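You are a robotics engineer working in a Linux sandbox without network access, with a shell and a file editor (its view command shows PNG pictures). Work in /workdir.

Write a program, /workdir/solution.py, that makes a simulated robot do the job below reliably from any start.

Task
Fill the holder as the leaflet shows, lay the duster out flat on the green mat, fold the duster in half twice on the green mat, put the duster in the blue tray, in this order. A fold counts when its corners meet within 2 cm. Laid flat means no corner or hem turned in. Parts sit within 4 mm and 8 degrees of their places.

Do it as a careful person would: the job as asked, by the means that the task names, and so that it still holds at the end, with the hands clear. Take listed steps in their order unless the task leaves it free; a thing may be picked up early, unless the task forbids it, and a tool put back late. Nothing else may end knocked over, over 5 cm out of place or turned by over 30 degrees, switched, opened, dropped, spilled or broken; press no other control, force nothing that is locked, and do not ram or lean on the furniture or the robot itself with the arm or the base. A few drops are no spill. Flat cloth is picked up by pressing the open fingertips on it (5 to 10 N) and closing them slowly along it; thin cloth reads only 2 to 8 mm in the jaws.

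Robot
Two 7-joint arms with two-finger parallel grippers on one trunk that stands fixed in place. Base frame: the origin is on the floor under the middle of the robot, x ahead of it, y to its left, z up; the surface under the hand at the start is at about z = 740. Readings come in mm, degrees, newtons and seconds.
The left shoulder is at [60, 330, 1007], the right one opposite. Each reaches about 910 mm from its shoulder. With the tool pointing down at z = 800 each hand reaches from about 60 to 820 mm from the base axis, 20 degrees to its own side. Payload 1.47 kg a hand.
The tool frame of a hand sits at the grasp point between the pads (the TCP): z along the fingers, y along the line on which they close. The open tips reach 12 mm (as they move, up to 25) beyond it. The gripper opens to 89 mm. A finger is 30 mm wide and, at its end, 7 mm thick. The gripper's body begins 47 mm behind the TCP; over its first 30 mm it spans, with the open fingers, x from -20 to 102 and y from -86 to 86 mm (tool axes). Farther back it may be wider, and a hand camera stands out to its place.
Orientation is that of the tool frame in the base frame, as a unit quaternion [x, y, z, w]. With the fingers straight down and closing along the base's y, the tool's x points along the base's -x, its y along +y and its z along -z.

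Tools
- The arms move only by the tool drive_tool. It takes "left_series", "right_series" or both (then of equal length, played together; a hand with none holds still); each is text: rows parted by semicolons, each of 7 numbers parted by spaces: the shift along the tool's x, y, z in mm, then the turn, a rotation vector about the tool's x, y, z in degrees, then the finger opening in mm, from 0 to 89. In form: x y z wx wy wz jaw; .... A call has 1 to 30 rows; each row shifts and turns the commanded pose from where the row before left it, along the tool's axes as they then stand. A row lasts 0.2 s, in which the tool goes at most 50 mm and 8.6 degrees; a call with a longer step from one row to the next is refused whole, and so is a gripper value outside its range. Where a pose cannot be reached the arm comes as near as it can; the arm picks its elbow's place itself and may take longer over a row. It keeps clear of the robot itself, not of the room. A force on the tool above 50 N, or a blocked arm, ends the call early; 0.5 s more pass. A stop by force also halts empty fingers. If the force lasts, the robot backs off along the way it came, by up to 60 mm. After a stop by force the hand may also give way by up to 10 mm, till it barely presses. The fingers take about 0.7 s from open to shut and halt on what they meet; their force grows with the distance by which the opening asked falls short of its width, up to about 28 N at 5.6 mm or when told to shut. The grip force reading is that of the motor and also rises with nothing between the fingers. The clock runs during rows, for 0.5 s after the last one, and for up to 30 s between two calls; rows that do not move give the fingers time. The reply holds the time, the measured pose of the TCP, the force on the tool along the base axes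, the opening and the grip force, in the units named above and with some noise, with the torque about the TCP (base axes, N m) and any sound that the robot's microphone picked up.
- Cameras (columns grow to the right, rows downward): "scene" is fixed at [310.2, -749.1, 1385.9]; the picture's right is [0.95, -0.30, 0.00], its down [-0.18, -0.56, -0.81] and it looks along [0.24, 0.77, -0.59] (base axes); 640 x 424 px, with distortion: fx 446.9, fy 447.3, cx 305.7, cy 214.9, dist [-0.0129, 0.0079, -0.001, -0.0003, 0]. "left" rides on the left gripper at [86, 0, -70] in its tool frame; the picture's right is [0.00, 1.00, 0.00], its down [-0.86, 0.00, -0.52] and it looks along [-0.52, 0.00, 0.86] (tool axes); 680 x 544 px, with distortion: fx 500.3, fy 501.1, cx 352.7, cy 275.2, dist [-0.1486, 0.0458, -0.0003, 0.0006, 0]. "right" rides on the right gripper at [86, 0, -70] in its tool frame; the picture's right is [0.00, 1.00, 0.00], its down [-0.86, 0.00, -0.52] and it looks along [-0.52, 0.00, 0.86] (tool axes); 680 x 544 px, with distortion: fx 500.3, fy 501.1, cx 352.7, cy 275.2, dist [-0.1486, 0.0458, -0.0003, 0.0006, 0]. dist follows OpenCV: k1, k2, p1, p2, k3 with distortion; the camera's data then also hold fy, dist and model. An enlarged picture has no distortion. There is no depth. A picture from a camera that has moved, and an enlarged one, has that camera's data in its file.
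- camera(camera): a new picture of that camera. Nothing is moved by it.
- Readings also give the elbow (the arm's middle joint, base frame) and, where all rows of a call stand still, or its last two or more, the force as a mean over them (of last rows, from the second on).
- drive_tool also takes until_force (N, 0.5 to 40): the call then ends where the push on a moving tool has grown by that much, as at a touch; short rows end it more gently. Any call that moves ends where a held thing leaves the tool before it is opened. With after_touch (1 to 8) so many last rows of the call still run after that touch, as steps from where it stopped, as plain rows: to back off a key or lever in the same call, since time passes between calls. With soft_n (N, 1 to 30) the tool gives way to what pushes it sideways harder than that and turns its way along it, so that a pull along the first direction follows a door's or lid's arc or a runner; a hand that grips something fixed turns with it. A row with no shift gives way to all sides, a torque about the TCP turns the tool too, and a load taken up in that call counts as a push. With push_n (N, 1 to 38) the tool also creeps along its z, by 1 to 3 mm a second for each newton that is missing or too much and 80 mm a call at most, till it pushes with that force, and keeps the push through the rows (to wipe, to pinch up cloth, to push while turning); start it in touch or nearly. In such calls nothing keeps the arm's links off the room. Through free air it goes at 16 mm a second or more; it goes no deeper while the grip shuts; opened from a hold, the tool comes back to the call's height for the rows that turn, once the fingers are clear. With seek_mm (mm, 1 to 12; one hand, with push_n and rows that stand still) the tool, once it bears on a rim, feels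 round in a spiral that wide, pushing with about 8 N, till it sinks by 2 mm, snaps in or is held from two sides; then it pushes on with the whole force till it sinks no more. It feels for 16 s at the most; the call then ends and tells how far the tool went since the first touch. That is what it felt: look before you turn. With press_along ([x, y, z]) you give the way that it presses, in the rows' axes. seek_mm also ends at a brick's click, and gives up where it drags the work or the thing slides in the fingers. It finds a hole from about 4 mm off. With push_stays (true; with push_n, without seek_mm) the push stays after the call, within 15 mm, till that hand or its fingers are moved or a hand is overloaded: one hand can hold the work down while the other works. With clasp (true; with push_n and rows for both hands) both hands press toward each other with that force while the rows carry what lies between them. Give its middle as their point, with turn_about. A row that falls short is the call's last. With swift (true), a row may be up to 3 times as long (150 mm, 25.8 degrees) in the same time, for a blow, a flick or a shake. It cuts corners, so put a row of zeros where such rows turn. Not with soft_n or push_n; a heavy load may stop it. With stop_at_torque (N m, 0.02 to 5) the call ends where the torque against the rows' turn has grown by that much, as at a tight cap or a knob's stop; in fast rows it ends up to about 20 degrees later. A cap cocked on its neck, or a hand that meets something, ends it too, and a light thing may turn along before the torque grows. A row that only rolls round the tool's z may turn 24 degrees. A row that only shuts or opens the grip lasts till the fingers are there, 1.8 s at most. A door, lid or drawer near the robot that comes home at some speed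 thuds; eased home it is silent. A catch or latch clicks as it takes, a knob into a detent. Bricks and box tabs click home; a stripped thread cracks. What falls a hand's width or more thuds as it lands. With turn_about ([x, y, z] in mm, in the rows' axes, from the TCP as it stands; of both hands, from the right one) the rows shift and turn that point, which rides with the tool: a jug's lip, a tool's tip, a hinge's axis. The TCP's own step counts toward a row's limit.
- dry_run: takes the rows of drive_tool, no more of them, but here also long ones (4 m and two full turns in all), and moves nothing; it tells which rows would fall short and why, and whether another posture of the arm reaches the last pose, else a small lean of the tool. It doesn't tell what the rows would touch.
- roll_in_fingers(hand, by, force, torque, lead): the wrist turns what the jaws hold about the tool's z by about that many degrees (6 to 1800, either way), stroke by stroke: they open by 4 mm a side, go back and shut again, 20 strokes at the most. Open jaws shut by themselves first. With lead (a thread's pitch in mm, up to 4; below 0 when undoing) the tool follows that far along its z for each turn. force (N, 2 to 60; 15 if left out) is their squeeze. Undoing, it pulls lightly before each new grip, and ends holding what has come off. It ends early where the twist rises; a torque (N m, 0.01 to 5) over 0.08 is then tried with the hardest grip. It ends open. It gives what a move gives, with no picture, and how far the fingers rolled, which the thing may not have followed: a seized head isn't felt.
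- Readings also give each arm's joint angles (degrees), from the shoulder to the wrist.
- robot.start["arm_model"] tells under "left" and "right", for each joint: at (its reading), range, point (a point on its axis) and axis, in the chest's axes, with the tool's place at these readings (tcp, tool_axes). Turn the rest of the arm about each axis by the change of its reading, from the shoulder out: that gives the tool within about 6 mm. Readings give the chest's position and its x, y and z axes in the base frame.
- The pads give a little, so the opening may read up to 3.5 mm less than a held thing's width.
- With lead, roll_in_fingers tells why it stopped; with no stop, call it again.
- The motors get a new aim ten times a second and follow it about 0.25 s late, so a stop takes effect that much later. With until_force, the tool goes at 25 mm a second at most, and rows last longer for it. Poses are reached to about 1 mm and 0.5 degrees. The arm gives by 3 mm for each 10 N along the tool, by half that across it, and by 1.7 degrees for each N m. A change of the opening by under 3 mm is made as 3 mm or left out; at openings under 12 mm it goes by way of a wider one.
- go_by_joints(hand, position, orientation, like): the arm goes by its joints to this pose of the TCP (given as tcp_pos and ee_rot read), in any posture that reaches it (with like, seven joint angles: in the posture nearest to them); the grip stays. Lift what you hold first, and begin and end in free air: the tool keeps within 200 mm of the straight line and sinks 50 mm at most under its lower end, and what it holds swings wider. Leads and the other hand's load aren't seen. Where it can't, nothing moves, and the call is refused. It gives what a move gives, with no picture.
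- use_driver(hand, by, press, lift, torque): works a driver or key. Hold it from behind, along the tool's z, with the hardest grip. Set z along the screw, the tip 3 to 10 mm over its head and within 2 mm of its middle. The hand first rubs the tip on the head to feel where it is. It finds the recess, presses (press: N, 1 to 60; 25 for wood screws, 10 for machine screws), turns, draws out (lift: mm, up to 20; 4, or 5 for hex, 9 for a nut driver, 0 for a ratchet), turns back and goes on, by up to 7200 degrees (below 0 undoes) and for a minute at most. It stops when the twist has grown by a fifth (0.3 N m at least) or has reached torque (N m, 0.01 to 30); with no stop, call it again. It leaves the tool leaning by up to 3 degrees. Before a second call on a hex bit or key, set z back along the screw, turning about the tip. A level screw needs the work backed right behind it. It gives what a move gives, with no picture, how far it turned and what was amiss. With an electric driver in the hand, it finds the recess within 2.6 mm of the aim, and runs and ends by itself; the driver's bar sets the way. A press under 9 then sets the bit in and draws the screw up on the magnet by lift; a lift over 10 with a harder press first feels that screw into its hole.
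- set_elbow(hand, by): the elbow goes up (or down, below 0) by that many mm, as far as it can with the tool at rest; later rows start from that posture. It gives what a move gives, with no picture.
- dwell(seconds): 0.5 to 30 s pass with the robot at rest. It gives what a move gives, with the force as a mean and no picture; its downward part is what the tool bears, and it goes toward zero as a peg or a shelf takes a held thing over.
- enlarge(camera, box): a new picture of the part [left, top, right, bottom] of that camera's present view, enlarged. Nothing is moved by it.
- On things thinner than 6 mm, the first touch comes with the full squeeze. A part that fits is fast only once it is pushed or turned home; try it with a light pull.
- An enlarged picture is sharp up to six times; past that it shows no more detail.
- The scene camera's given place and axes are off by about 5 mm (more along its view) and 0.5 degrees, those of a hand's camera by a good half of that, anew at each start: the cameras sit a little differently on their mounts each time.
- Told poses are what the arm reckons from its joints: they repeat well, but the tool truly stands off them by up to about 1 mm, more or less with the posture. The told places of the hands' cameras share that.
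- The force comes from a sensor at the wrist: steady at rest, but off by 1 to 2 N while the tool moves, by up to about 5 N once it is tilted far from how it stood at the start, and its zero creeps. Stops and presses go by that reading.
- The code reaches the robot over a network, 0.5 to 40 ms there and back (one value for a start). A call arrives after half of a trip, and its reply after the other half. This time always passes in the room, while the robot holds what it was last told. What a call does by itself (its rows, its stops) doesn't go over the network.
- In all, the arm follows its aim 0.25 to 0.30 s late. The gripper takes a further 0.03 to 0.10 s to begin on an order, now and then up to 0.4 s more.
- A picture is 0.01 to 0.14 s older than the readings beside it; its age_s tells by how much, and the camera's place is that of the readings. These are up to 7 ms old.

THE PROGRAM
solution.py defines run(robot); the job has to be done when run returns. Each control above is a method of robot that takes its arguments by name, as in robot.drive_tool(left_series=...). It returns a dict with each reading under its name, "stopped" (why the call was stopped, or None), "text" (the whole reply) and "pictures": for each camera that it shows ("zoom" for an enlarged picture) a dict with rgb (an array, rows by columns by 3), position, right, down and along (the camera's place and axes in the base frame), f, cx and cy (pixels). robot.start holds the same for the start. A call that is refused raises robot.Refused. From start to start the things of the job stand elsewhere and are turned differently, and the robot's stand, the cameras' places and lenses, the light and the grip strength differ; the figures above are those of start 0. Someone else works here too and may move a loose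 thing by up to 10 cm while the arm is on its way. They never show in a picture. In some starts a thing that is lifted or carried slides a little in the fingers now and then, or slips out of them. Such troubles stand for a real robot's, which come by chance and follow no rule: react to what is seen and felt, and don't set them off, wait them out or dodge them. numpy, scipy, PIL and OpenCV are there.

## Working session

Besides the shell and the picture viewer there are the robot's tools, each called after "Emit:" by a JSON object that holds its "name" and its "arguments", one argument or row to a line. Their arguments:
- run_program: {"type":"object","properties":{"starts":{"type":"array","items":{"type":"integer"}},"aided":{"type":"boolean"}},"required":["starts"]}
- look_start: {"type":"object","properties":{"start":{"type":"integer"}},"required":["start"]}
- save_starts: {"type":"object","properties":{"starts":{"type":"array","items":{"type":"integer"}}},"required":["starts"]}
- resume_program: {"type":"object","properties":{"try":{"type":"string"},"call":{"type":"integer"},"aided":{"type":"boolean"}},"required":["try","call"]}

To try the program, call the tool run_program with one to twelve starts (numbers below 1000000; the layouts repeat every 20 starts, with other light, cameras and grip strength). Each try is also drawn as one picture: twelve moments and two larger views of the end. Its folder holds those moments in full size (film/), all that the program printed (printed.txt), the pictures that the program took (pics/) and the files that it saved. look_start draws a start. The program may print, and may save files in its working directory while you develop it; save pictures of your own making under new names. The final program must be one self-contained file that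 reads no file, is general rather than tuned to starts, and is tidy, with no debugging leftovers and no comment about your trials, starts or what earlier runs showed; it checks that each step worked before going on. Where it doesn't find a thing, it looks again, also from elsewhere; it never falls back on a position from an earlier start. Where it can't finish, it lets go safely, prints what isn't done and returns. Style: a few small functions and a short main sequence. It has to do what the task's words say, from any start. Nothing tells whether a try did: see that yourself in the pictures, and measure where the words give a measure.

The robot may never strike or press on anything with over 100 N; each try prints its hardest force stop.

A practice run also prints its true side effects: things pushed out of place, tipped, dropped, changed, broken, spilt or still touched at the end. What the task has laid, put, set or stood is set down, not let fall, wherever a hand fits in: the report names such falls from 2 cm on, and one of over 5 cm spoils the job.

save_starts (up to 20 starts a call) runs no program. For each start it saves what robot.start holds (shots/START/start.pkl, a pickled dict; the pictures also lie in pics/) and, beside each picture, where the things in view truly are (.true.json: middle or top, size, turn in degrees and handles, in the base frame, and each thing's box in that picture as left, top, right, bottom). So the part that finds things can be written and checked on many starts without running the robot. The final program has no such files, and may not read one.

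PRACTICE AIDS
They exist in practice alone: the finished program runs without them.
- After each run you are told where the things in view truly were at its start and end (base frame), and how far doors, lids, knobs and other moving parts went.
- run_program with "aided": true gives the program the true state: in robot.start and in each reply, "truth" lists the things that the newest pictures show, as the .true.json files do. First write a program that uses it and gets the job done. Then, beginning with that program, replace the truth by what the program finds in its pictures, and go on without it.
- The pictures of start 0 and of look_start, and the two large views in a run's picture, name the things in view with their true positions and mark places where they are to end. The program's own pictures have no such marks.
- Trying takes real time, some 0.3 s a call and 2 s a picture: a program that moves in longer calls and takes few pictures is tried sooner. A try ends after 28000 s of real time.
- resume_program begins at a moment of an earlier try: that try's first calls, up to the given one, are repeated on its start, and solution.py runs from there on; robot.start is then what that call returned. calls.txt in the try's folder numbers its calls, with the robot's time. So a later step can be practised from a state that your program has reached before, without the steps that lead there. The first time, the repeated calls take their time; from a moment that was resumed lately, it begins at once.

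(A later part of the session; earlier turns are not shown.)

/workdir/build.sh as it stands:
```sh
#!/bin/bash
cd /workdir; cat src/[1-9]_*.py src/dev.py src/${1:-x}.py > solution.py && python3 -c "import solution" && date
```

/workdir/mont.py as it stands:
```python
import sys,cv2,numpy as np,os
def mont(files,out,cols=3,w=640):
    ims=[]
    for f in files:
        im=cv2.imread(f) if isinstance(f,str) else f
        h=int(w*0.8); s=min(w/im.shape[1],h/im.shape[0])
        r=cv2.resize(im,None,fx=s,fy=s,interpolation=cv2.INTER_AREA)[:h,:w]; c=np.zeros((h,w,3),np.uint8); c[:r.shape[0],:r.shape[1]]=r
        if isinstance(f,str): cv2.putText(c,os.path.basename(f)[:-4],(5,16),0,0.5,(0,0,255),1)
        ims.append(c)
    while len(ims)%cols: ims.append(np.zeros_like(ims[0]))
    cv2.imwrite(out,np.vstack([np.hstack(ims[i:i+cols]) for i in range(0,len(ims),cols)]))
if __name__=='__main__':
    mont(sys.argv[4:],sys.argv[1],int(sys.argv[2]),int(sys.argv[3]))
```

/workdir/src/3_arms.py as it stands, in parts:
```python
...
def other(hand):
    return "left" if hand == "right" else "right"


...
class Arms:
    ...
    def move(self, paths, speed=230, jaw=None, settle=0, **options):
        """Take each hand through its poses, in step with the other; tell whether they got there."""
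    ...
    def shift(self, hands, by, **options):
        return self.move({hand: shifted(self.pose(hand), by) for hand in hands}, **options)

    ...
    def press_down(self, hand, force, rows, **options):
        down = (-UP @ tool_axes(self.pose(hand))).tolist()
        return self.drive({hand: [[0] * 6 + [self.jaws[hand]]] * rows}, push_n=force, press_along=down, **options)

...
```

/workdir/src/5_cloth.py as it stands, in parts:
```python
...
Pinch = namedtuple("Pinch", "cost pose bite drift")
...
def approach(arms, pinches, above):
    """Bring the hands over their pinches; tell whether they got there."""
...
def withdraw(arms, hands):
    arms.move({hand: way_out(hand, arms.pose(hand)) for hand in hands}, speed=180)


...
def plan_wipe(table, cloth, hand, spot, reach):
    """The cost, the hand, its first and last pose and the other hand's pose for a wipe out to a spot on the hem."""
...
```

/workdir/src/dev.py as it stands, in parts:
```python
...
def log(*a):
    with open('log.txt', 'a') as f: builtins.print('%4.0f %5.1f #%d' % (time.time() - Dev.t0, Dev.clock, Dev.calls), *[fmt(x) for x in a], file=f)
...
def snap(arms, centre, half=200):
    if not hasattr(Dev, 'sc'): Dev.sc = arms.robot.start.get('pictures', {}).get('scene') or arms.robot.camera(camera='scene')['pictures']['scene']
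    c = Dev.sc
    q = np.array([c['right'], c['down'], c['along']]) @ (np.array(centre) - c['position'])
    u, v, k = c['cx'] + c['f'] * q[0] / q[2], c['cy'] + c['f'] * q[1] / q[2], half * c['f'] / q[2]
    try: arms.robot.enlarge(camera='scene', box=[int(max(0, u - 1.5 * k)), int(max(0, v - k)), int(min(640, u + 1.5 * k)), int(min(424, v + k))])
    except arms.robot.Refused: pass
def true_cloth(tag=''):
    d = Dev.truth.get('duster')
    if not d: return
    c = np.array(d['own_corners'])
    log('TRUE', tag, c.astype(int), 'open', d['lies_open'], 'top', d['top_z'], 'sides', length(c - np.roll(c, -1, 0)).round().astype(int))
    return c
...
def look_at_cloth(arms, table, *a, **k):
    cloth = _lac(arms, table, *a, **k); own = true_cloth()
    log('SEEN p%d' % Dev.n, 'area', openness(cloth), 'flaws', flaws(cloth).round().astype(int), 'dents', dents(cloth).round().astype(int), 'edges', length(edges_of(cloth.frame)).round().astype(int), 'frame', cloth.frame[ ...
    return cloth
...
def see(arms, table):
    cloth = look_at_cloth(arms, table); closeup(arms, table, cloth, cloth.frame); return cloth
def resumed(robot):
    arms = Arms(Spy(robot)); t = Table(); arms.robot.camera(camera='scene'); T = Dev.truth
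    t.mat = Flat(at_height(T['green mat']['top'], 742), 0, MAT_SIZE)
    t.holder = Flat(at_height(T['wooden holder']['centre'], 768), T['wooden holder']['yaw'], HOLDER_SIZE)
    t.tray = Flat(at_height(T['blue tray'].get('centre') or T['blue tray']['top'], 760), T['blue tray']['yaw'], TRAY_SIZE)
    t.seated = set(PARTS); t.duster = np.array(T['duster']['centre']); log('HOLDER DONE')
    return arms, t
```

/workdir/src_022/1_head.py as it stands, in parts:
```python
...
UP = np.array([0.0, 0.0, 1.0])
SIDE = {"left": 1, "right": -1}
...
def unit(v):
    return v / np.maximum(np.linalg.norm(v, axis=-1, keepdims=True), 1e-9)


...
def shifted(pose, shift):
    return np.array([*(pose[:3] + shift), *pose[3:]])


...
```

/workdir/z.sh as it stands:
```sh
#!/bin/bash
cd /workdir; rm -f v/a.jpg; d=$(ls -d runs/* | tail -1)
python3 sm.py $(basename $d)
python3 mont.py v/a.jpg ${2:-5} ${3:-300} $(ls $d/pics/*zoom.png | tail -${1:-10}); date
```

Emit:
{"name": "run_program", "arguments": {
  "starts": [81,80,83,86,87,92,96,99],
  "aided": true
}}

```text
start 81: the program ran to its end; ended at 367 s after 186 calls; force stops 0; side effects: none; picture: runs/025_start81/film.png
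truly, at the start (base frame, mm): wooden holder middle [645.0, -175.0, 755.0], turned -85.0 degrees; spray bottle middle [596.0, 41.0, 799.0], turned -158.0 degrees; glue stick middle [544.0, 161.0, 786.0], turned -54.0 degrees; grease pot middle [312.0, 103.0, 766.0], turned 0.0 degrees; oil bottle middle [466.0, 25.0, 791.0], turned -143.0 degrees; nozzle tube middle [498.0, -37.0, 774.0], turned -76.0 degrees; duster middle [441.0, 281.0, 758.0], its own corners [[535.0, 306.0, 741.0], [487.0, 243.0, 763.0], [343.0, 231.0, 741.0], [438.0, 368.0, 741.0]], 25% lying open; green mat top [447.0, 2.0, 742.0], turned -90.0 degrees; blue tray top [372.0, -184.0, 746.0], turned -180.0 degrees; blue tray middle [372.0, -184.0, 753.0], turned -180.0 degrees
truly, at the end (base frame, mm): wooden holder middle [645.0, -175.0, 755.0], turned -85.0 degrees; spray bottle middle [638.0, -84.0, 807.0], turned -168.0 degrees; glue stick middle [641.0, -128.0, 794.0], turned -3.0 degrees; grease pot middle [646.0, -178.0, 774.0], turned -11.0 degrees; oil bottle middle [650.0, -230.0, 799.0], turned -73.0 degrees; nozzle tube middle [654.0, -273.0, 782.0], turned 13.0 degrees; duster middle [371.0, -187.0, 754.0], its own corners [[446.0, -137.0, 757.0], [405.0, -133.0, 752.0], [451.0, -125.0, 748.0], [422.0, -133.0, 747.0]], 26% lying open; green mat top [447.0, 2.0, 742.0], turned -90.0 degrees; blue tray top [372.0, -184.0, 746.0], turned -180.0 degrees; blue tray middle [372.0, -184.0, 753.0], turned -180.0 degrees

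start 80: the program ran to its end; ended at 353 s after 174 calls; force stops 0; side effects: none; picture: runs/025_start80/film.png
truly, at the start (base frame, mm): wooden holder middle [735.0, 40.0, 755.0], turned -109.0 degrees; spray bottle middle [512.0, -22.0, 799.0], turned -138.0 degrees; glue stick middle [481.0, 134.0, 786.0], turned 9.0 degrees; grease pot middle [482.0, 75.0, 766.0], turned 149.0 degrees; oil bottle middle [607.0, -133.0, 791.0], turned 152.0 degrees; nozzle tube middle [577.0, 82.0, 774.0], turned 14.0 degrees; duster middle [469.0, 250.0, 759.0], its own corners [[576.0, 292.0, 756.0], [538.0, 220.0, 758.0], [364.0, 202.0, 741.0], [465.0, 319.0, 741.0]], 24% lying open; green mat top [547.0, 2.0, 742.0], turned -90.0 degrees; blue tray top [491.0, -302.0, 744.0], turned -92.0 degrees; blue tray middle [491.0, -302.0, 751.0], turned -92.0 degrees
truly, at the end (base frame, mm): wooden holder middle [735.0, 40.0, 755.0], turned -109.0 degrees; spray bottle middle [767.0, 127.0, 807.0], turned -128.0 degrees; glue stick middle [751.0, 84.0, 794.0], turned -30.0 degrees; grease pot middle [734.0, 38.0, 775.0], turned 164.0 degrees; oil bottle middle [716.0, -13.0, 800.0], turned -158.0 degrees; nozzle tube middle [702.0, -52.0, 783.0], turned 31.0 degrees; duster middle [487.0, -310.0, 754.0], its own corners [[527.0, -256.0, 748.0], [554.0, -259.0, 771.0], [558.0, -257.0, 750.0], [532.0, -230.0, 745.0]], 25% lying open; green mat top [547.0, 2.0, 742.0], turned -90.0 degrees; blue tray top [491.0, -302.0, 744.0], turned -92.0 degrees; blue tray middle [491.0, -302.0, 751.0], turned -92.0 degrees

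start 83: the program ran to its end; ended at 688 s after 322 calls; force stops 0; side effects: none; picture: runs/025_start83/film.png
truly, at the start (base frame, mm): wooden holder middle [716.0, -7.0, 753.0], turned -84.0 degrees; spray bottle middle [468.0, 69.0, 799.0], turned -14.0 degrees; glue stick middle [553.0, -24.0, 786.0], turned -6.0 degrees; grease pot middle [505.0, -101.0, 766.0], turned -39.0 degrees; oil bottle middle [363.0, 134.0, 790.0], turned -144.0 degrees; nozzle tube middle [641.0, 97.0, 774.0], turned -147.0 degrees; duster middle [498.0, 218.0, 758.0], its own corners [[581.0, 281.0, 741.0], [567.0, 190.0, 757.0], [416.0, 181.0, 742.0], [417.0, 275.0, 745.0]], 25% lying open; green mat top [497.0, -48.0, 742.0], turned -90.0 degrees; blue tray top [574.0, -269.0, 745.0], turned -175.0 degrees; blue tray middle [574.0, -269.0, 752.0], turned -175.0 degrees
truly, at the end (base frame, mm): wooden holder middle [717.0, -7.0, 753.0], turned -84.0 degrees; spray bottle middle [708.0, 85.0, 806.0], turned 35.0 degrees; glue stick middle [711.0, 41.0, 793.0], turned -36.0 degrees; grease pot middle [717.0, -9.0, 773.0], turned -59.0 degrees; oil bottle middle [722.0, -63.0, 798.0], turned -154.0 degrees; nozzle tube middle [728.0, -104.0, 781.0], turned -97.0 degrees; duster middle [574.0, -267.0, 755.0], its own corners [[625.0, -200.0, 785.0], [610.0, -217.0, 782.0], [616.0, -213.0, 759.0], [624.0, -204.0, 779.0]], 24% lying open; green mat top [497.0, -48.0, 742.0], turned -90.0 degrees; blue tray top [584.0, -302.0, 745.0], turned 176.0 degrees; blue tray middle [584.0, -302.0, 752.0], turned 176.0 degrees

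start 86: the program ran to its end; ended at 310 s after 153 calls; force stops 0; side effects: none; picture: runs/025_start86/film.png
truly, at the start (base frame, mm): wooden holder middle [690.0, -190.0, 755.0], turned 118.0 degrees; spray bottle middle [652.0, 50.0, 799.0], turned -73.0 degrees; glue stick middle [434.0, -146.0, 786.0], turned -84.0 degrees; grease pot middle [517.0, -125.0, 766.0], turned 130.0 degrees; oil bottle middle [532.0, -191.0, 791.0], turned 27.0 degrees; nozzle tube middle [500.0, 81.0, 774.0], turned -56.0 degrees; duster middle [437.0, 279.0, 758.0], its own corners [[526.0, 344.0, 745.0], [500.0, 270.0, 761.0], [356.0, 197.0, 742.0], [407.0, 342.0, 741.0]], 23% lying open; green mat top [497.0, -48.0, 742.0], turned -90.0 degrees; blue tray top [456.0, -364.0, 744.0], turned -91.0 degrees; blue tray middle [456.0, -364.0, 751.0], turned -91.0 degrees
truly, at the end (base frame, mm): wooden holder middle [690.0, -191.0, 755.0], turned 117.0 degrees; grease pot middle [689.0, -190.0, 775.0], turned 39.0 degrees; oil bottle middle [665.0, -143.0, 800.0], turned -84.0 degrees; nozzle tube middle [646.0, -106.0, 783.0], turned -156.0 degrees; duster middle [456.0, -361.0, 753.0], its own corners [[526.0, -306.0, 760.0], [522.0, -340.0, 745.0], [533.0, -302.0, 745.0], [518.0, -299.0, 747.0]], 25% lying open; green mat top [497.0, -48.0, 742.0], turned -90.0 degrees; blue tray top [456.0, -364.0, 744.0], turned -91.0 degrees; blue tray middle [456.0, -364.0, 751.0], turned -91.0 degrees

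start 87: the program ran to its end; ended at 458 s after 213 calls; force stops 0; side effects: none; picture: runs/025_start87/film.png
truly, at the start (base frame, mm): wooden holder middle [558.0, 95.0, 755.0], turned -83.0 degrees; spray bottle middle [392.0, -102.0, 799.0], turned -12.0 degrees; glue stick middle [318.0, -52.0, 786.0], turned 144.0 degrees; grease pot middle [339.0, 52.0, 766.0], turned -101.0 degrees; oil bottle middle [433.0, -170.0, 791.0], turned -95.0 degrees; nozzle tube middle [532.0, -134.0, 774.0], turned -4.0 degrees; duster middle [359.0, 206.0, 758.0], its own corners [[463.0, 247.0, 741.0], [430.0, 183.0, 755.0], [283.0, 197.0, 742.0], [284.0, 265.0, 748.0]], 23% lying open; green mat top [397.0, -98.0, 742.0], turned -90.0 degrees; blue tray top [430.0, -371.0, 744.0], turned -89.0 degrees; blue tray middle [430.0, -371.0, 751.0], turned -89.0 degrees; leaflet middle [753.0, -104.0, 873.0], turned -89.0 degrees
truly, at the end (base frame, mm): wooden holder middle [563.0, 98.0, 755.0], turned -67.0 degrees; spray bottle middle [530.0, 184.0, 807.0], turned 41.0 degrees; glue stick middle [547.0, 142.0, 794.0], turned -130.0 degrees; grease pot middle [564.0, 94.0, 775.0], turned -76.0 degrees; oil bottle middle [586.0, 47.0, 800.0], turned -89.0 degrees; nozzle tube middle [601.0, 10.0, 783.0], turned 51.0 degrees; duster middle [426.0, -381.0, 750.0], its own corners [[485.0, -296.0, 745.0], [480.0, -322.0, 747.0], [488.0, -325.0, 748.0], [490.0, -325.0, 766.0]], 28% lying open; green mat top [397.0, -98.0, 742.0], turned -90.0 degrees; blue tray top [430.0, -371.0, 744.0], turned -89.0 degrees; blue tray middle [430.0, -371.0, 751.0], turned -89.0 degrees

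start 92: the program ran to its end; ended at 192 s after 119 calls; force stops 0; side effects: none; picture: runs/025_start92/film.png
truly, at the start (base frame, mm): wooden holder middle [727.0, 61.0, 755.0], turned 67.0 degrees; spray bottle middle [549.0, -97.0, 799.0], turned -25.0 degrees; glue stick middle [420.0, -143.0, 786.0], turned -91.0 degrees; grease pot middle [517.0, -5.0, 766.0], turned 117.0 degrees; oil bottle middle [440.0, -17.0, 791.0], turned 105.0 degrees; nozzle tube middle [606.0, -124.0, 774.0], turned -112.0 degrees; duster middle [511.0, 262.0, 757.0], its own corners [[600.0, 311.0, 741.0], [558.0, 234.0, 769.0], [426.0, 171.0, 741.0], [447.0, 327.0, 750.0]], 25% lying open; green mat top [547.0, -98.0, 742.0], turned -90.0 degrees; blue tray top [505.0, -395.0, 744.0], turned -89.0 degrees; blue tray middle [505.0, -395.0, 751.0], turned -89.0 degrees
truly, at the end (base frame, mm): wooden holder middle [727.0, 61.0, 755.0], turned 67.0 degrees; spray bottle middle [693.0, -24.0, 809.0], turned 15.0 degrees; glue stick middle [709.0, 19.0, 795.0], turned -111.0 degrees; grease pot middle [729.0, 62.0, 775.0], turned 48.0 degrees; oil bottle middle [751.0, 112.0, 799.0], turned -135.0 degrees; nozzle tube middle [583.0, -155.0, 750.0], turned -38.0 degrees; duster middle [511.0, 262.0, 757.0], its own corners [[600.0, 311.0, 741.0], [558.0, 234.0, 769.0], [426.0, 171.0, 741.0], [447.0, 327.0, 750.0]], 25% lying open; green mat top [547.0, -98.0, 742.0], turned -90.0 degrees; blue tray top [505.0, -395.0, 744.0], turned -89.0 degrees

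start 96: the program ran to its end; ended at 529 s after 239 calls; force stops 2, the hardest at 60 N; side effects: none; picture: runs/025_start96/film.png
truly, at the start (base frame, mm): wooden holder middle [763.0, -71.0, 753.0], turned -88.0 degrees; spray bottle middle [675.0, -9.0, 799.0], turned -139.0 degrees; glue stick middle [538.0, -169.0, 786.0], turned -87.0 degrees; grease pot middle [489.0, -78.0, 766.0], turned 98.0 degrees; oil bottle middle [669.0, -100.0, 791.0], turned -45.0 degrees; nozzle tube middle [459.0, -139.0, 774.0], turned -169.0 degrees; duster middle [524.0, 264.0, 758.0], its own corners [[584.0, 331.0, 741.0], [587.0, 248.0, 766.0], [446.0, 222.0, 742.0], [489.0, 330.0, 741.0]], 23% lying open; green mat top [547.0, -48.0, 742.0], turned -90.0 degrees; blue tray top [548.0, -347.0, 744.0], turned -84.0 degrees; blue tray middle [548.0, -347.0, 751.0], turned -84.0 degrees
truly, at the end (base frame, mm): wooden holder middle [764.0, -71.0, 753.0], turned -88.0 degrees; spray bottle middle [762.0, 21.0, 806.0], turned -126.0 degrees; glue stick middle [762.0, -25.0, 793.0], turned -87.0 degrees; grease pot middle [763.0, -75.0, 773.0], turned 68.0 degrees; oil bottle middle [766.0, -127.0, 798.0], turned 5.0 degrees; nozzle tube middle [768.0, -167.0, 781.0], turned -67.0 degrees; duster middle [510.0, 9.0, 756.0], its own corners [[548.0, -123.0, 743.0], [479.0, -15.0, 743.0], [501.0, 186.0, 741.0], [482.0, -6.0, 743.0]], 37% lying open; green mat top [547.0, -48.0, 742.0], turned -90.0 degrees; blue tray top [548.0, -347.0, 744.0], turned -84.0 degrees; blue tray middle [548.0, -347.0, 751.0], turned -84.0 degrees

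start 99: the program ran to its end; ended at 596 s after 283 calls; force stops 1, the hardest at 57 N; side effects: none; picture: runs/025_start99/film.png
truly, at the start (base frame, mm): wooden holder middle [577.0, -64.0, 755.0], turned 78.0 degrees; spray bottle middle [378.0, -174.0, 799.0], turned 145.0 degrees; glue stick middle [481.0, 76.0, 786.0], turned 24.0 degrees; grease pot middle [350.0, -67.0, 766.0], turned -48.0 degrees; oil bottle middle [273.0, -108.0, 791.0], turned 117.0 degrees; nozzle tube middle [358.0, -2.0, 774.0], turned 56.0 degrees; duster middle [361.0, 247.0, 758.0], its own corners [[461.0, 301.0, 741.0], [434.0, 222.0, 751.0], [275.0, 210.0, 742.0], [282.0, 308.0, 753.0]], 25% lying open; green mat top [397.0, -48.0, 742.0], turned -90.0 degrees; blue tray top [409.0, -337.0, 744.0], turned -93.0 degrees; blue tray middle [409.0, -337.0, 751.0], turned -93.0 degrees; leaflet middle [765.0, 54.0, 873.0], turned -95.0 degrees
truly, at the end (base frame, mm): wooden holder middle [605.0, -70.0, 755.0], turned 73.0 degrees; spray bottle middle [578.0, -157.0, 808.0], turned 162.0 degrees; glue stick middle [591.0, -114.0, 795.0], turned -74.0 degrees; grease pot middle [606.0, -66.0, 774.0], turned -56.0 degrees; oil bottle middle [624.0, -16.0, 799.0], turned 31.0 degrees; nozzle tube middle [636.0, 23.0, 782.0], turned -51.0 degrees; duster middle [286.0, -66.0, 747.0], its own corners [[413.0, 46.0, 751.0], [253.0, 64.0, 745.0], [302.0, -145.0, 744.0], [373.0, -223.0, 742.0]], 65% lying open; green mat top [397.0, -48.0, 742.0], turned -90.0 degrees; blue tray middle [404.0, -369.0, 751.0], turned -85.0 degrees
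```

```bash
cd /workdir && python3 sm.py 025
```

```text
== 025_start80 pokes 2 seats 5 ups 0 stops 0 notes 0; end 717s
23 (2.8)>D 32 (2.5 2.8) 230>S 73 (2.5 2.0) 237>S 96 >w0 93 #135 p26 f[6,6,7,6,2,6,-1,6] own[[-6,0,11 1,2,0 1,6,0 -4,4,14]]
(2.5 2.5) 239 ->fold_first 48 #148 p27 d[5,2,2,3] e[137,273,135,280] GAP[[-6,-1,16],[-1,6,14]]
(3.1)>fold_second 26 #160 p28 d[19,14,12,9] e[142,154,142,157] GAP 50 [[-25,1,0],[21,12,4],[18,11,23]]
!SAY not folded (3.9)>put_away 25 #173 p29 d[27,12,5,5] e[142,143,142,153] GAP 45 [[-5,-26,3],[26,-27,5],[22,-29,26]]
!SAY not folded
== 025_start81 pokes 4 seats 5 ups 0 stops 0 notes 0; end 728s
24 (2.9)>D 41 (2.9 2.0) 312>S 62 (2.9 1.7) 226>S 91 >w0 93 #148 p26 f[5,5,5,3,3,3,2,3] own[[-3,0,6 1,2,-2 2,3,0 -1,13,9]]
(3.2 3.5) 237 ->fold_first 49 #161 p27 d[5,12,2,4] e[137,277,135,283] GAP[[35,17,6],[-1,19,8]]
!SAY not folded (4.1)>fold_second 25 #173 p28 d[3,9,6,5] e[139,140,142,146] GAP 70 [[29,64,0],[-12,58,2],[23,59,19]]
!SAY not folded (4.9)>put_away 25 #185 p29 d[5,9,4,6] e[141,141,139,143] GAP 47 [[29,8,1],[-17,0,5],[24,-4,10]]
== 025_start83 pokes 1 seats 5 ups 0 stops 0 notes 0; end 1276s
22 (2.5)>D 31 (3.6 2.5) 260>S 65 (2.5 1.7) 234>S 71 (2.8 2.5) 266>S 77 >w3 78 >w2 79 >w7 85 >w5 86 >w1 87 #181 p31 f[7,13,69,69,-1,21,-5,21] own[[-5,-2,0 16,-13,0 1,0,0 -58,57,11]]
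(2.0 2.5) 238>S 98 >w0 92 >w2 89 >w3 89 >w4 89 >w6 90 #236 p37 f[14,4,14,9,8,6,8,6] own[[-8,-7,5 1,7,4 11,17,16 0,0,12]]
(2.5 2.5) 232>S 97 >w3 99 >w1 99 #269 p40 f[5,13,2,8,-1,-4,-3,-2] own[[1,-4,1 10,-13,0 -1,-1,0 -4,6,0]]
(2.5 2.5) 246>S 97 #284 p41 f[6,5,7,5,-2,-2,-2,-2] own[[-15,-5,8 0,-3,8 5,9,15 -11,1,12]]
(2.5 2.8) 245 ->fold_first 48 #297 p42 d[6,2,2,10] e[135,278,136,283] GAP[[-18,-4,15],[-15,-8,21]]
(3.6)>fold_second 26 #309 p43 d[2,6,4,5] e[128,145,145,154] GAP 32 [[7,14,10],[13,25,16],[-1,8,24]]
!SAY not folded (3.6)>put_away 25 #321 p44 d[4,9,4,6] e[138,145,135,147] GAP 30 [[8,9,20],[-6,-4,23],[9,13,26]]
== 025_start86 pokes 4 seats 5 ups 0 stops 0 notes 0; end 605s
22 (1.9)>D 47 (1.9 2.3) 245>S 96 #115 p24 f[1,4,4,4,-1,-4,-3,-5] own[[0,5,8 1,3,4 1,4,1 -1,9,2]]
(2.3 2.7) 241 ->fold_first 50 #128 p25 d[2,1,1,5] e[138,276,137,282] GAP[[4,3,10],[0,8,3]]
(3.4)>fold_second 24 #140 p26 d[2,2,7,8] e[138,137,137,137] GAP 55 [[11,49,0],[8,51,1],[12,53,10]]
(6.8)>put_away 25 #152 p27 d[6,10,5,16] e[141,137,141,147] GAP 41 [[11,38,0],[-4,41,2],[4,34,15]]
!SAY not folded
== 025_start87 pokes 2 seats 6 ups 0 stops 1 notes 0; end 827s
22 !NOTE guard [291.0,252.9,815.3,180.2,0.0,0.0] [433.8,253.6,815.3,0.2,0. !NOTE guard [291.0,362.9,900.0,180.2,0.0,0.0] [433.8,143.6,900.0,0.2,0. >S False (2.9)>D 35 (2.2 3.2) 231>S 84 >w7 81 >w3 78 >w0 73 (2.2 2.5) 244>S 99 #174 p32 f[8,4,5,5,-2,-3,-3,-4] own[[-12,-4,14 4,-7,5 6,-1,0 -7,-3,12]]
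(2.9 2.5) 243 ->fold_first 51 #187 p33 d[6,2,2,4] e[139,281,139,283] GAP[[10,-3,29],[11,-6,9]]
(3.2)>fold_second 29 #199 p34 d[14,25,3,3] e[142,158,144,168] GAP 52 [[-2,35,2],[12,-15,9],[5,7,26]]
!SAY not folded (10.1)>put_away 28 #212 p35 d[15,28,4,8] e[149,153,141,168] GAP 36 [[-5,-26,2],[3,-29,3],[5,-29,21]]
!SAY not folded
== 025_start92 pokes 0 seats 0 ups 0 stops 0 notes 0; end 260s
<run_path>.Unfinished: a part would not go into its hole
== 025_start96 pokes 1 seats 5 ups 0 stops 0 notes 0; end 1000s
21 (2.5)>D 44 !miss (2.0 0.0) 202>S 46 (3.2 2.5) 162>S* 84 >w7 91 >w0 92 !STOP  (left hand): the force on the tool passed its limit at 51 N (the >w3 35 (2.0)>D 29 (2.5)>D 30 (2.8 2.8) 207>S 65 !STOP  (right hand): the held thing left the tool (2.8 2.5) 146>S 87 >w0 95 !STOP  (left hand): the force on the tool passed its limit at 60 N (the >w2 38 (2.5)>D <run_path>.Unfinished: the duster would not lie flat
== 025_start99 pokes 6 seats 5 ups 0 stops 0 notes 0; end 1073s
23 !NOTE guard [297.6,306.5,815.3,179.7,0.0,0.0] [448.8,297.4,819.4,-50.3, !NOTE guard [297.6,416.5,900.0,179.7,0.0,0.0] [448.8,187.4,900.0,-50.3, >S False (2.0)>D 45 (2.9 2.3) 257>S 81 !STOP  (left hand): the force on the tool passed its limit at 57 N (the >w1 27 !NOTE guard [447.8,-54.9,815.3,44.1,0.0,0.0] [362.4,-137.4,815.3,-135.9 !NOTE guard [447.8,55.1,900.0,44.1,0.0,0.0] [362.4,-247.4,900.0,-135.9, >S False (2.3)>D 33 !STOP  (left hand): the held thing left the tool (2.9 2.9) 267>S 85 >w3 82 >w2 82 >w7 75 >w5 78 >w0 78 >w1 80 #218 p33 f[9,4,68,68,-3,33,-3,33] own[[-6,-2,1 1,-2,0 4,2,-2 4,45,0]]
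!STOP  (left hand): the held thing left the tool (0.0)(2.0)>S 49 (2.3 2.3) 277>S 59 (1.6 2.9) 220>S 68 (2.3 2.3) 257 ->S <run_path>.Unfinished: the duster would not lie flat
```

```bash
cd /workdir && python3 ov.py 8 235 1 025_start80 025_start81 025_start83 025_start86 025_start87; for s in 96 99; do grep -B7 -A2 "passed its limit" runs/025_start$s/log.txt | grep -v approach | cut -c1-190 | head -12; done
```

```text
50
 501 282.5 #142   mv l [517.6,20.1,767.9,90.2,0.2,-14.9] F [-1.0,-0.2,0.5] w 0.00 q [32,28,4,120,-27,23,-31] until_force
 501 282.5 #142   mv r [648.0,-128.5,773.5,-88.9,0.2,15.0] F [-0.2,0.0,0.0] w 0.00 q [29,36,-10,106,1,24,-70] until_force
 501 282.5 #142   mv touch
 504 283.6 #143   mv l [518.3,19.9,767.7,90.2,0.1,-15.2] F [-3.1,0.9,9.5] w 0.00 q [32,28,3,120,-27,22,-31] push_n press_along push_stays
 511 285.7 #144   mv r [709.1,-184.4,769.5,-88.5,-0.6,14.5] F [-4.4,5.2,-0.4] w 0.00 q [18,43,-6,93,3,29,-80]
 519 288.4 #145   mv l [516.2,83.1,906.0,86.3,-3.8,-17.3] F [1.5,-16.8,-0.5] w 0.00 q [20,4,9,130,-9,30,-56]
 519 288.4 #145   mv r [555.7,-249.5,902.1,-83.7,-2.9,15.0] F [-2.6,16.6,-0.2] w 0.00 q [15,2,-6,131,5,32,-91]
 519 288.4 #145   STOP stopped in row 9 (left hand): the force on the tool passed its limit at 51 N (the readings are from after the stop); the commanded pose is now the measured one
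 519 288.4 #145 ACT wipe3 None
 530 292.7 #146   mv l [427.2,406.6,1064.3,-179.5,-14.6,-1.3] F [-1.1,-0.6,0.0] w 88.80 q [-5,-32,-6,135,-2,63,-9]
--
 903 477.7 #220   mv l [589.2,72.0,769.9,-180.0,15.0,15.0] F [0.3,-0.5,0.2] w 0.00 q [7,45,17,88,9,58,16] until_force
 380 247.8 #135   mv l [370.5,-33.1,772.6,49.2,-0.0,0.0] F [-0.3,-0.7,-0.2] w 0.00 q [19,23,30,126,-20,35,-67] until_force
 380 247.8 #135   mv r [449.8,-145.6,772.1,89.8,35.1,0.1] F [-0.2,-0.1,0.4] w 0.00 q [40,17,-27,138,73,43,43] until_force
 380 247.8 #135   mv touch
 382 248.9 #136   mv r [450.7,-145.3,771.5,89.9,35.2,-0.1] F [-2.3,-1.6,11.2] w 0.00 q [40,17,-27,138,73,44,42] push_n press_along push_stays
 391 251.7 #137   mv l [281.6,43.2,775.4,49.2,-0.1,-2.2] F [13.2,-13.9,-0.7] w 0.00 q [13,3,39,153,-5,23,-74]
 397 253.6 #138   mv l [291.1,86.5,917.2,46.6,-1.0,-6.4] F [7.8,-18.4,-1.6] w 0.00 q [19,-31,26,153,19,50,-102]
 397 253.6 #138   mv r [420.7,-166.6,892.7,92.9,38.6,3.3] F [-8.4,16.5,0.9] w 0.00 q [38,-7,-31,142,45,54,62]
 397 253.6 #138   STOP stopped in row 7 (left hand): the force on the tool passed its limit at 57 N (the readings are from after the stop); the commanded pose is now the measured one
 397 253.6 #138 ACT wipe1 None
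 404 258.2 #139   mv l [425.1,405.6,1061.2,-179.8,-14.3,-1.4] F [-0.4,-1.0,-0.1] w 88.80 q [-32,-34,15,135,13,64,-22]
```

View /workdir/v/a.jpg

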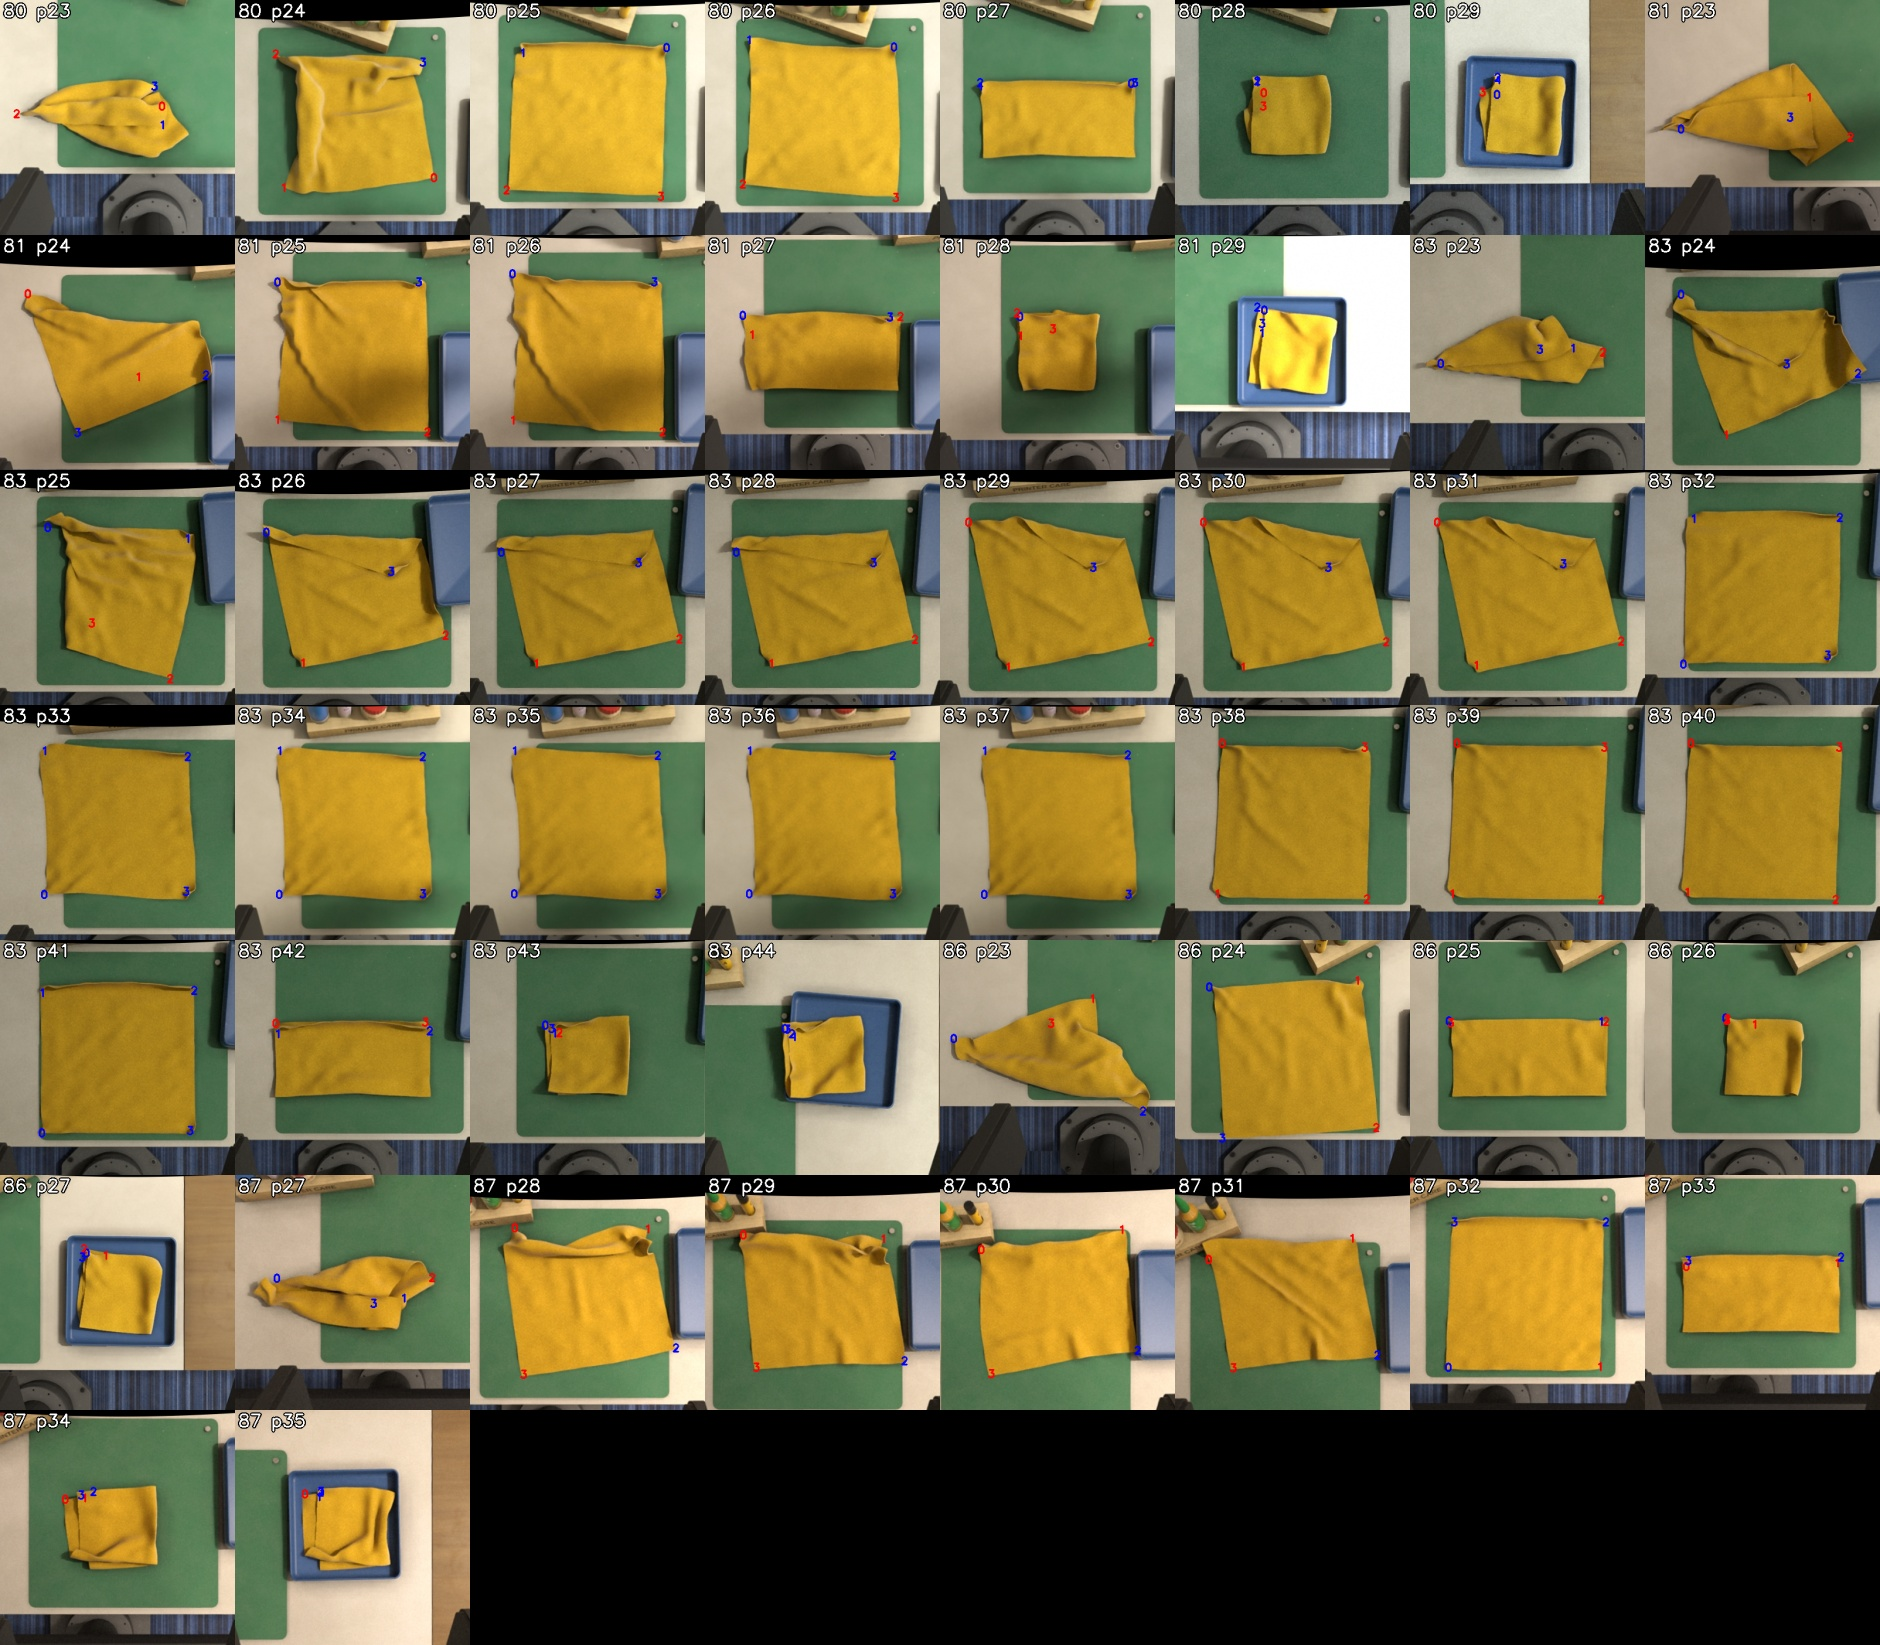

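```bash
cd /workdir && cat > src/y.py <<'E'
def run(robot):
    arms, table = resumed(robot)
    try:
        cloth = look_at_cloth(arms, table)
        def s(spot): snap(arms, spot, 55); arms.robot.camera(camera='scene'); true_cloth()
        for k, hand in ((3, 'right'), (0, 'left')):
            spot = cloth.frame[k]; outward = unit(spot - cloth.centre)
            cost, hand, first, last, hold = plan_wipe(table, cloth, hand, spot, 80)
            approach(arms, {hand: Pinch(0, first, 16, None), other(hand): Pinch(0, hold, 24, None)}, 12)
            arms.move({hand: first, other(hand): shifted(hold, -8 * UP)}, speed=25, until_force=3)
            arms.press_down(other(hand), 10, 3, push_stays=True)
            last = shifted(last, -outward * (24 if k else 30))
            arms.move({hand: [first, last]}, speed=60); s(spot)
            arms.shift([hand], 30 * UP); s(spot)
            arms.move({hand: [shifted(last, 30 * UP - 15 * outward), last]}, speed=60)
            arms.press_down(hand, 15, 25 if k else 8); s(spot)
            arms.shift([hand], 30 * UP); s(spot)
            withdraw(arms, SIDE)
        cloth = see(arms, table)
    except Exception:
        import traceback; log(traceback.format_exc()[-600:])
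    log('DONE')
E
./build.sh y
```

```text
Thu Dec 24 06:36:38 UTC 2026
```

Emit:
{"name": "resume_program", "arguments": {
  "try": "008_start44",
  "call": 148,
  "aided": true
}}

```text
start 44: the program ran to its end; ended at 312 s after 44 calls; force stops 0; side effects: none; picture: runs/026_start44/film.png
truly, at the start (base frame, mm): wooden holder middle [714.0, -63.0, 753.0], turned -91.0 degrees; spray bottle middle [408.0, -44.0, 799.0], turned 8.0 degrees; glue stick middle [516.0, -1.0, 786.0], turned 122.0 degrees; grease pot middle [472.0, 84.0, 766.0], turned 133.0 degrees; oil bottle middle [512.0, -69.0, 791.0], turned 103.0 degrees; nozzle tube middle [342.0, 30.0, 774.0], turned -104.0 degrees; duster middle [462.0, 377.0, 758.0], its own corners [[560.0, 432.0, 741.0], [527.0, 371.0, 775.0], [385.0, 333.0, 741.0], [382.0, 424.0, 755.0]], 23% lying open; green mat top [447.0, 52.0, 742.0], turned -90.0 degrees; blue tray top [418.0, -242.0, 744.0], turned -96.0 degrees; blue tray middle [418.0, -242.0, 751.0], turned -96.0 degrees; leaflet middle [868.0, 36.0, 873.0], turned -89.0 degrees
truly, at the end (base frame, mm): wooden holder middle [714.0, -63.0, 753.0], turned -91.0 degrees; nozzle tube middle [711.0, -160.0, 781.0], turned -71.0 degrees; duster middle [451.0, 56.0, 744.0], its own corners [[316.0, 189.0, 748.0], [586.0, 191.0, 754.0], [586.0, -82.0, 753.0], [315.0, -77.0, 743.0]], 97% lying open; green mat top [447.0, 52.0, 742.0], turned -90.0 degrees; blue tray top [418.0, -242.0, 744.0], turned -96.0 degrees; blue tray middle [418.0, -242.0, 751.0], turned -96.0 degrees; teal t-shirt middle [504.0, -709.0, 775.0], its own corners (two of the hem, then the upper outer ends) [[424.0, -704.0, 742.0], [499.0, -686.0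, 741.0], [521.0, -807.0, 741.0], [444.0, -636.0, 743.0]], the middle of its top edge [596.0, -761.0, 742.0], 17% lying open
```

```bash
cd /workdir && ./z.sh 9 5 360; d=$(ls -d runs/* | tail -1); grep -E "TRUE" $d/log.txt | cut -c1-130 | tail -24
```

```text
== 026_start44 pokes 0 seats 0 ups 0 stops 0 notes 0; end 93s
97 #4 p1 f[21,7,6,6,-2,-1,-4,-1] own[[-22,-24,16 4,-6,5 0,6,0 -9,0,13]]
100 #43 p2 f[4,7,6,2,-2,-4,-4,0] own[[-3,-7,11 4,-6,5 0,6,0 -5,-1,10]]
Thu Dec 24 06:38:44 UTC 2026
   5 270.0 #4 TRUE  [[315,189,748],[562,174,759],[570,-81,756],[314,-77,743]] open 0.95 top 759.00 sides [248,255,256,266]
  22 280.3 #12 TRUE  [[316,189,748],[562,173,759],[590,-83,743],[314,-77,743]] open 0.97 top 759.00 sides [247,258,276,266]
  28 282.0 #15 TRUE  [[316,189,748],[562,173,759],[584,-83,753],[314,-77,743]] open 0.96 top 759.00 sides [247,257,270,266]
  47 289.2 #19 TRUE  [[316,189,748],[562,173,759],[591,-83,742],[315,-77,743]] open 0.97 top 759.00 sides [247,258,276,266]
  51 290.2 #22 TRUE  [[316,189,748],[562,173,759],[586,-83,753],[315,-77,743]] open 0.96 top 759.00 sides [247,257,271,266]
  67 301.2 #30 TRUE  [[316,189,747],[587,194,745],[586,-82,753],[315,-77,743]] open 0.97 top 754.00 sides [271,276,271,266]
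  72 302.2 #33 TRUE  [[316,189,747],[583,190,758],[586,-82,753],[315,-77,743]] open 0.97 top 758.00 sides [267,272,271,266]
  82 306.0 #37 TRUE  [[316,189,748],[589,193,742],[586,-82,753],[315,-77,743]] open 0.97 top 754.00 sides [273,275,271,266]
  86 307.0 #40 TRUE  [[316,189,748],[586,191,754],[586,-82,753],[315,-77,743]] open 0.97 top 755.00 sides [270,273,271,266]
  92 311.7 #43 TRUE  [[316,189,748],[586,191,754],[586,-82,753],[315,-77,743]] open 0.97 top 755.00 sides [270,273,271,266]
```

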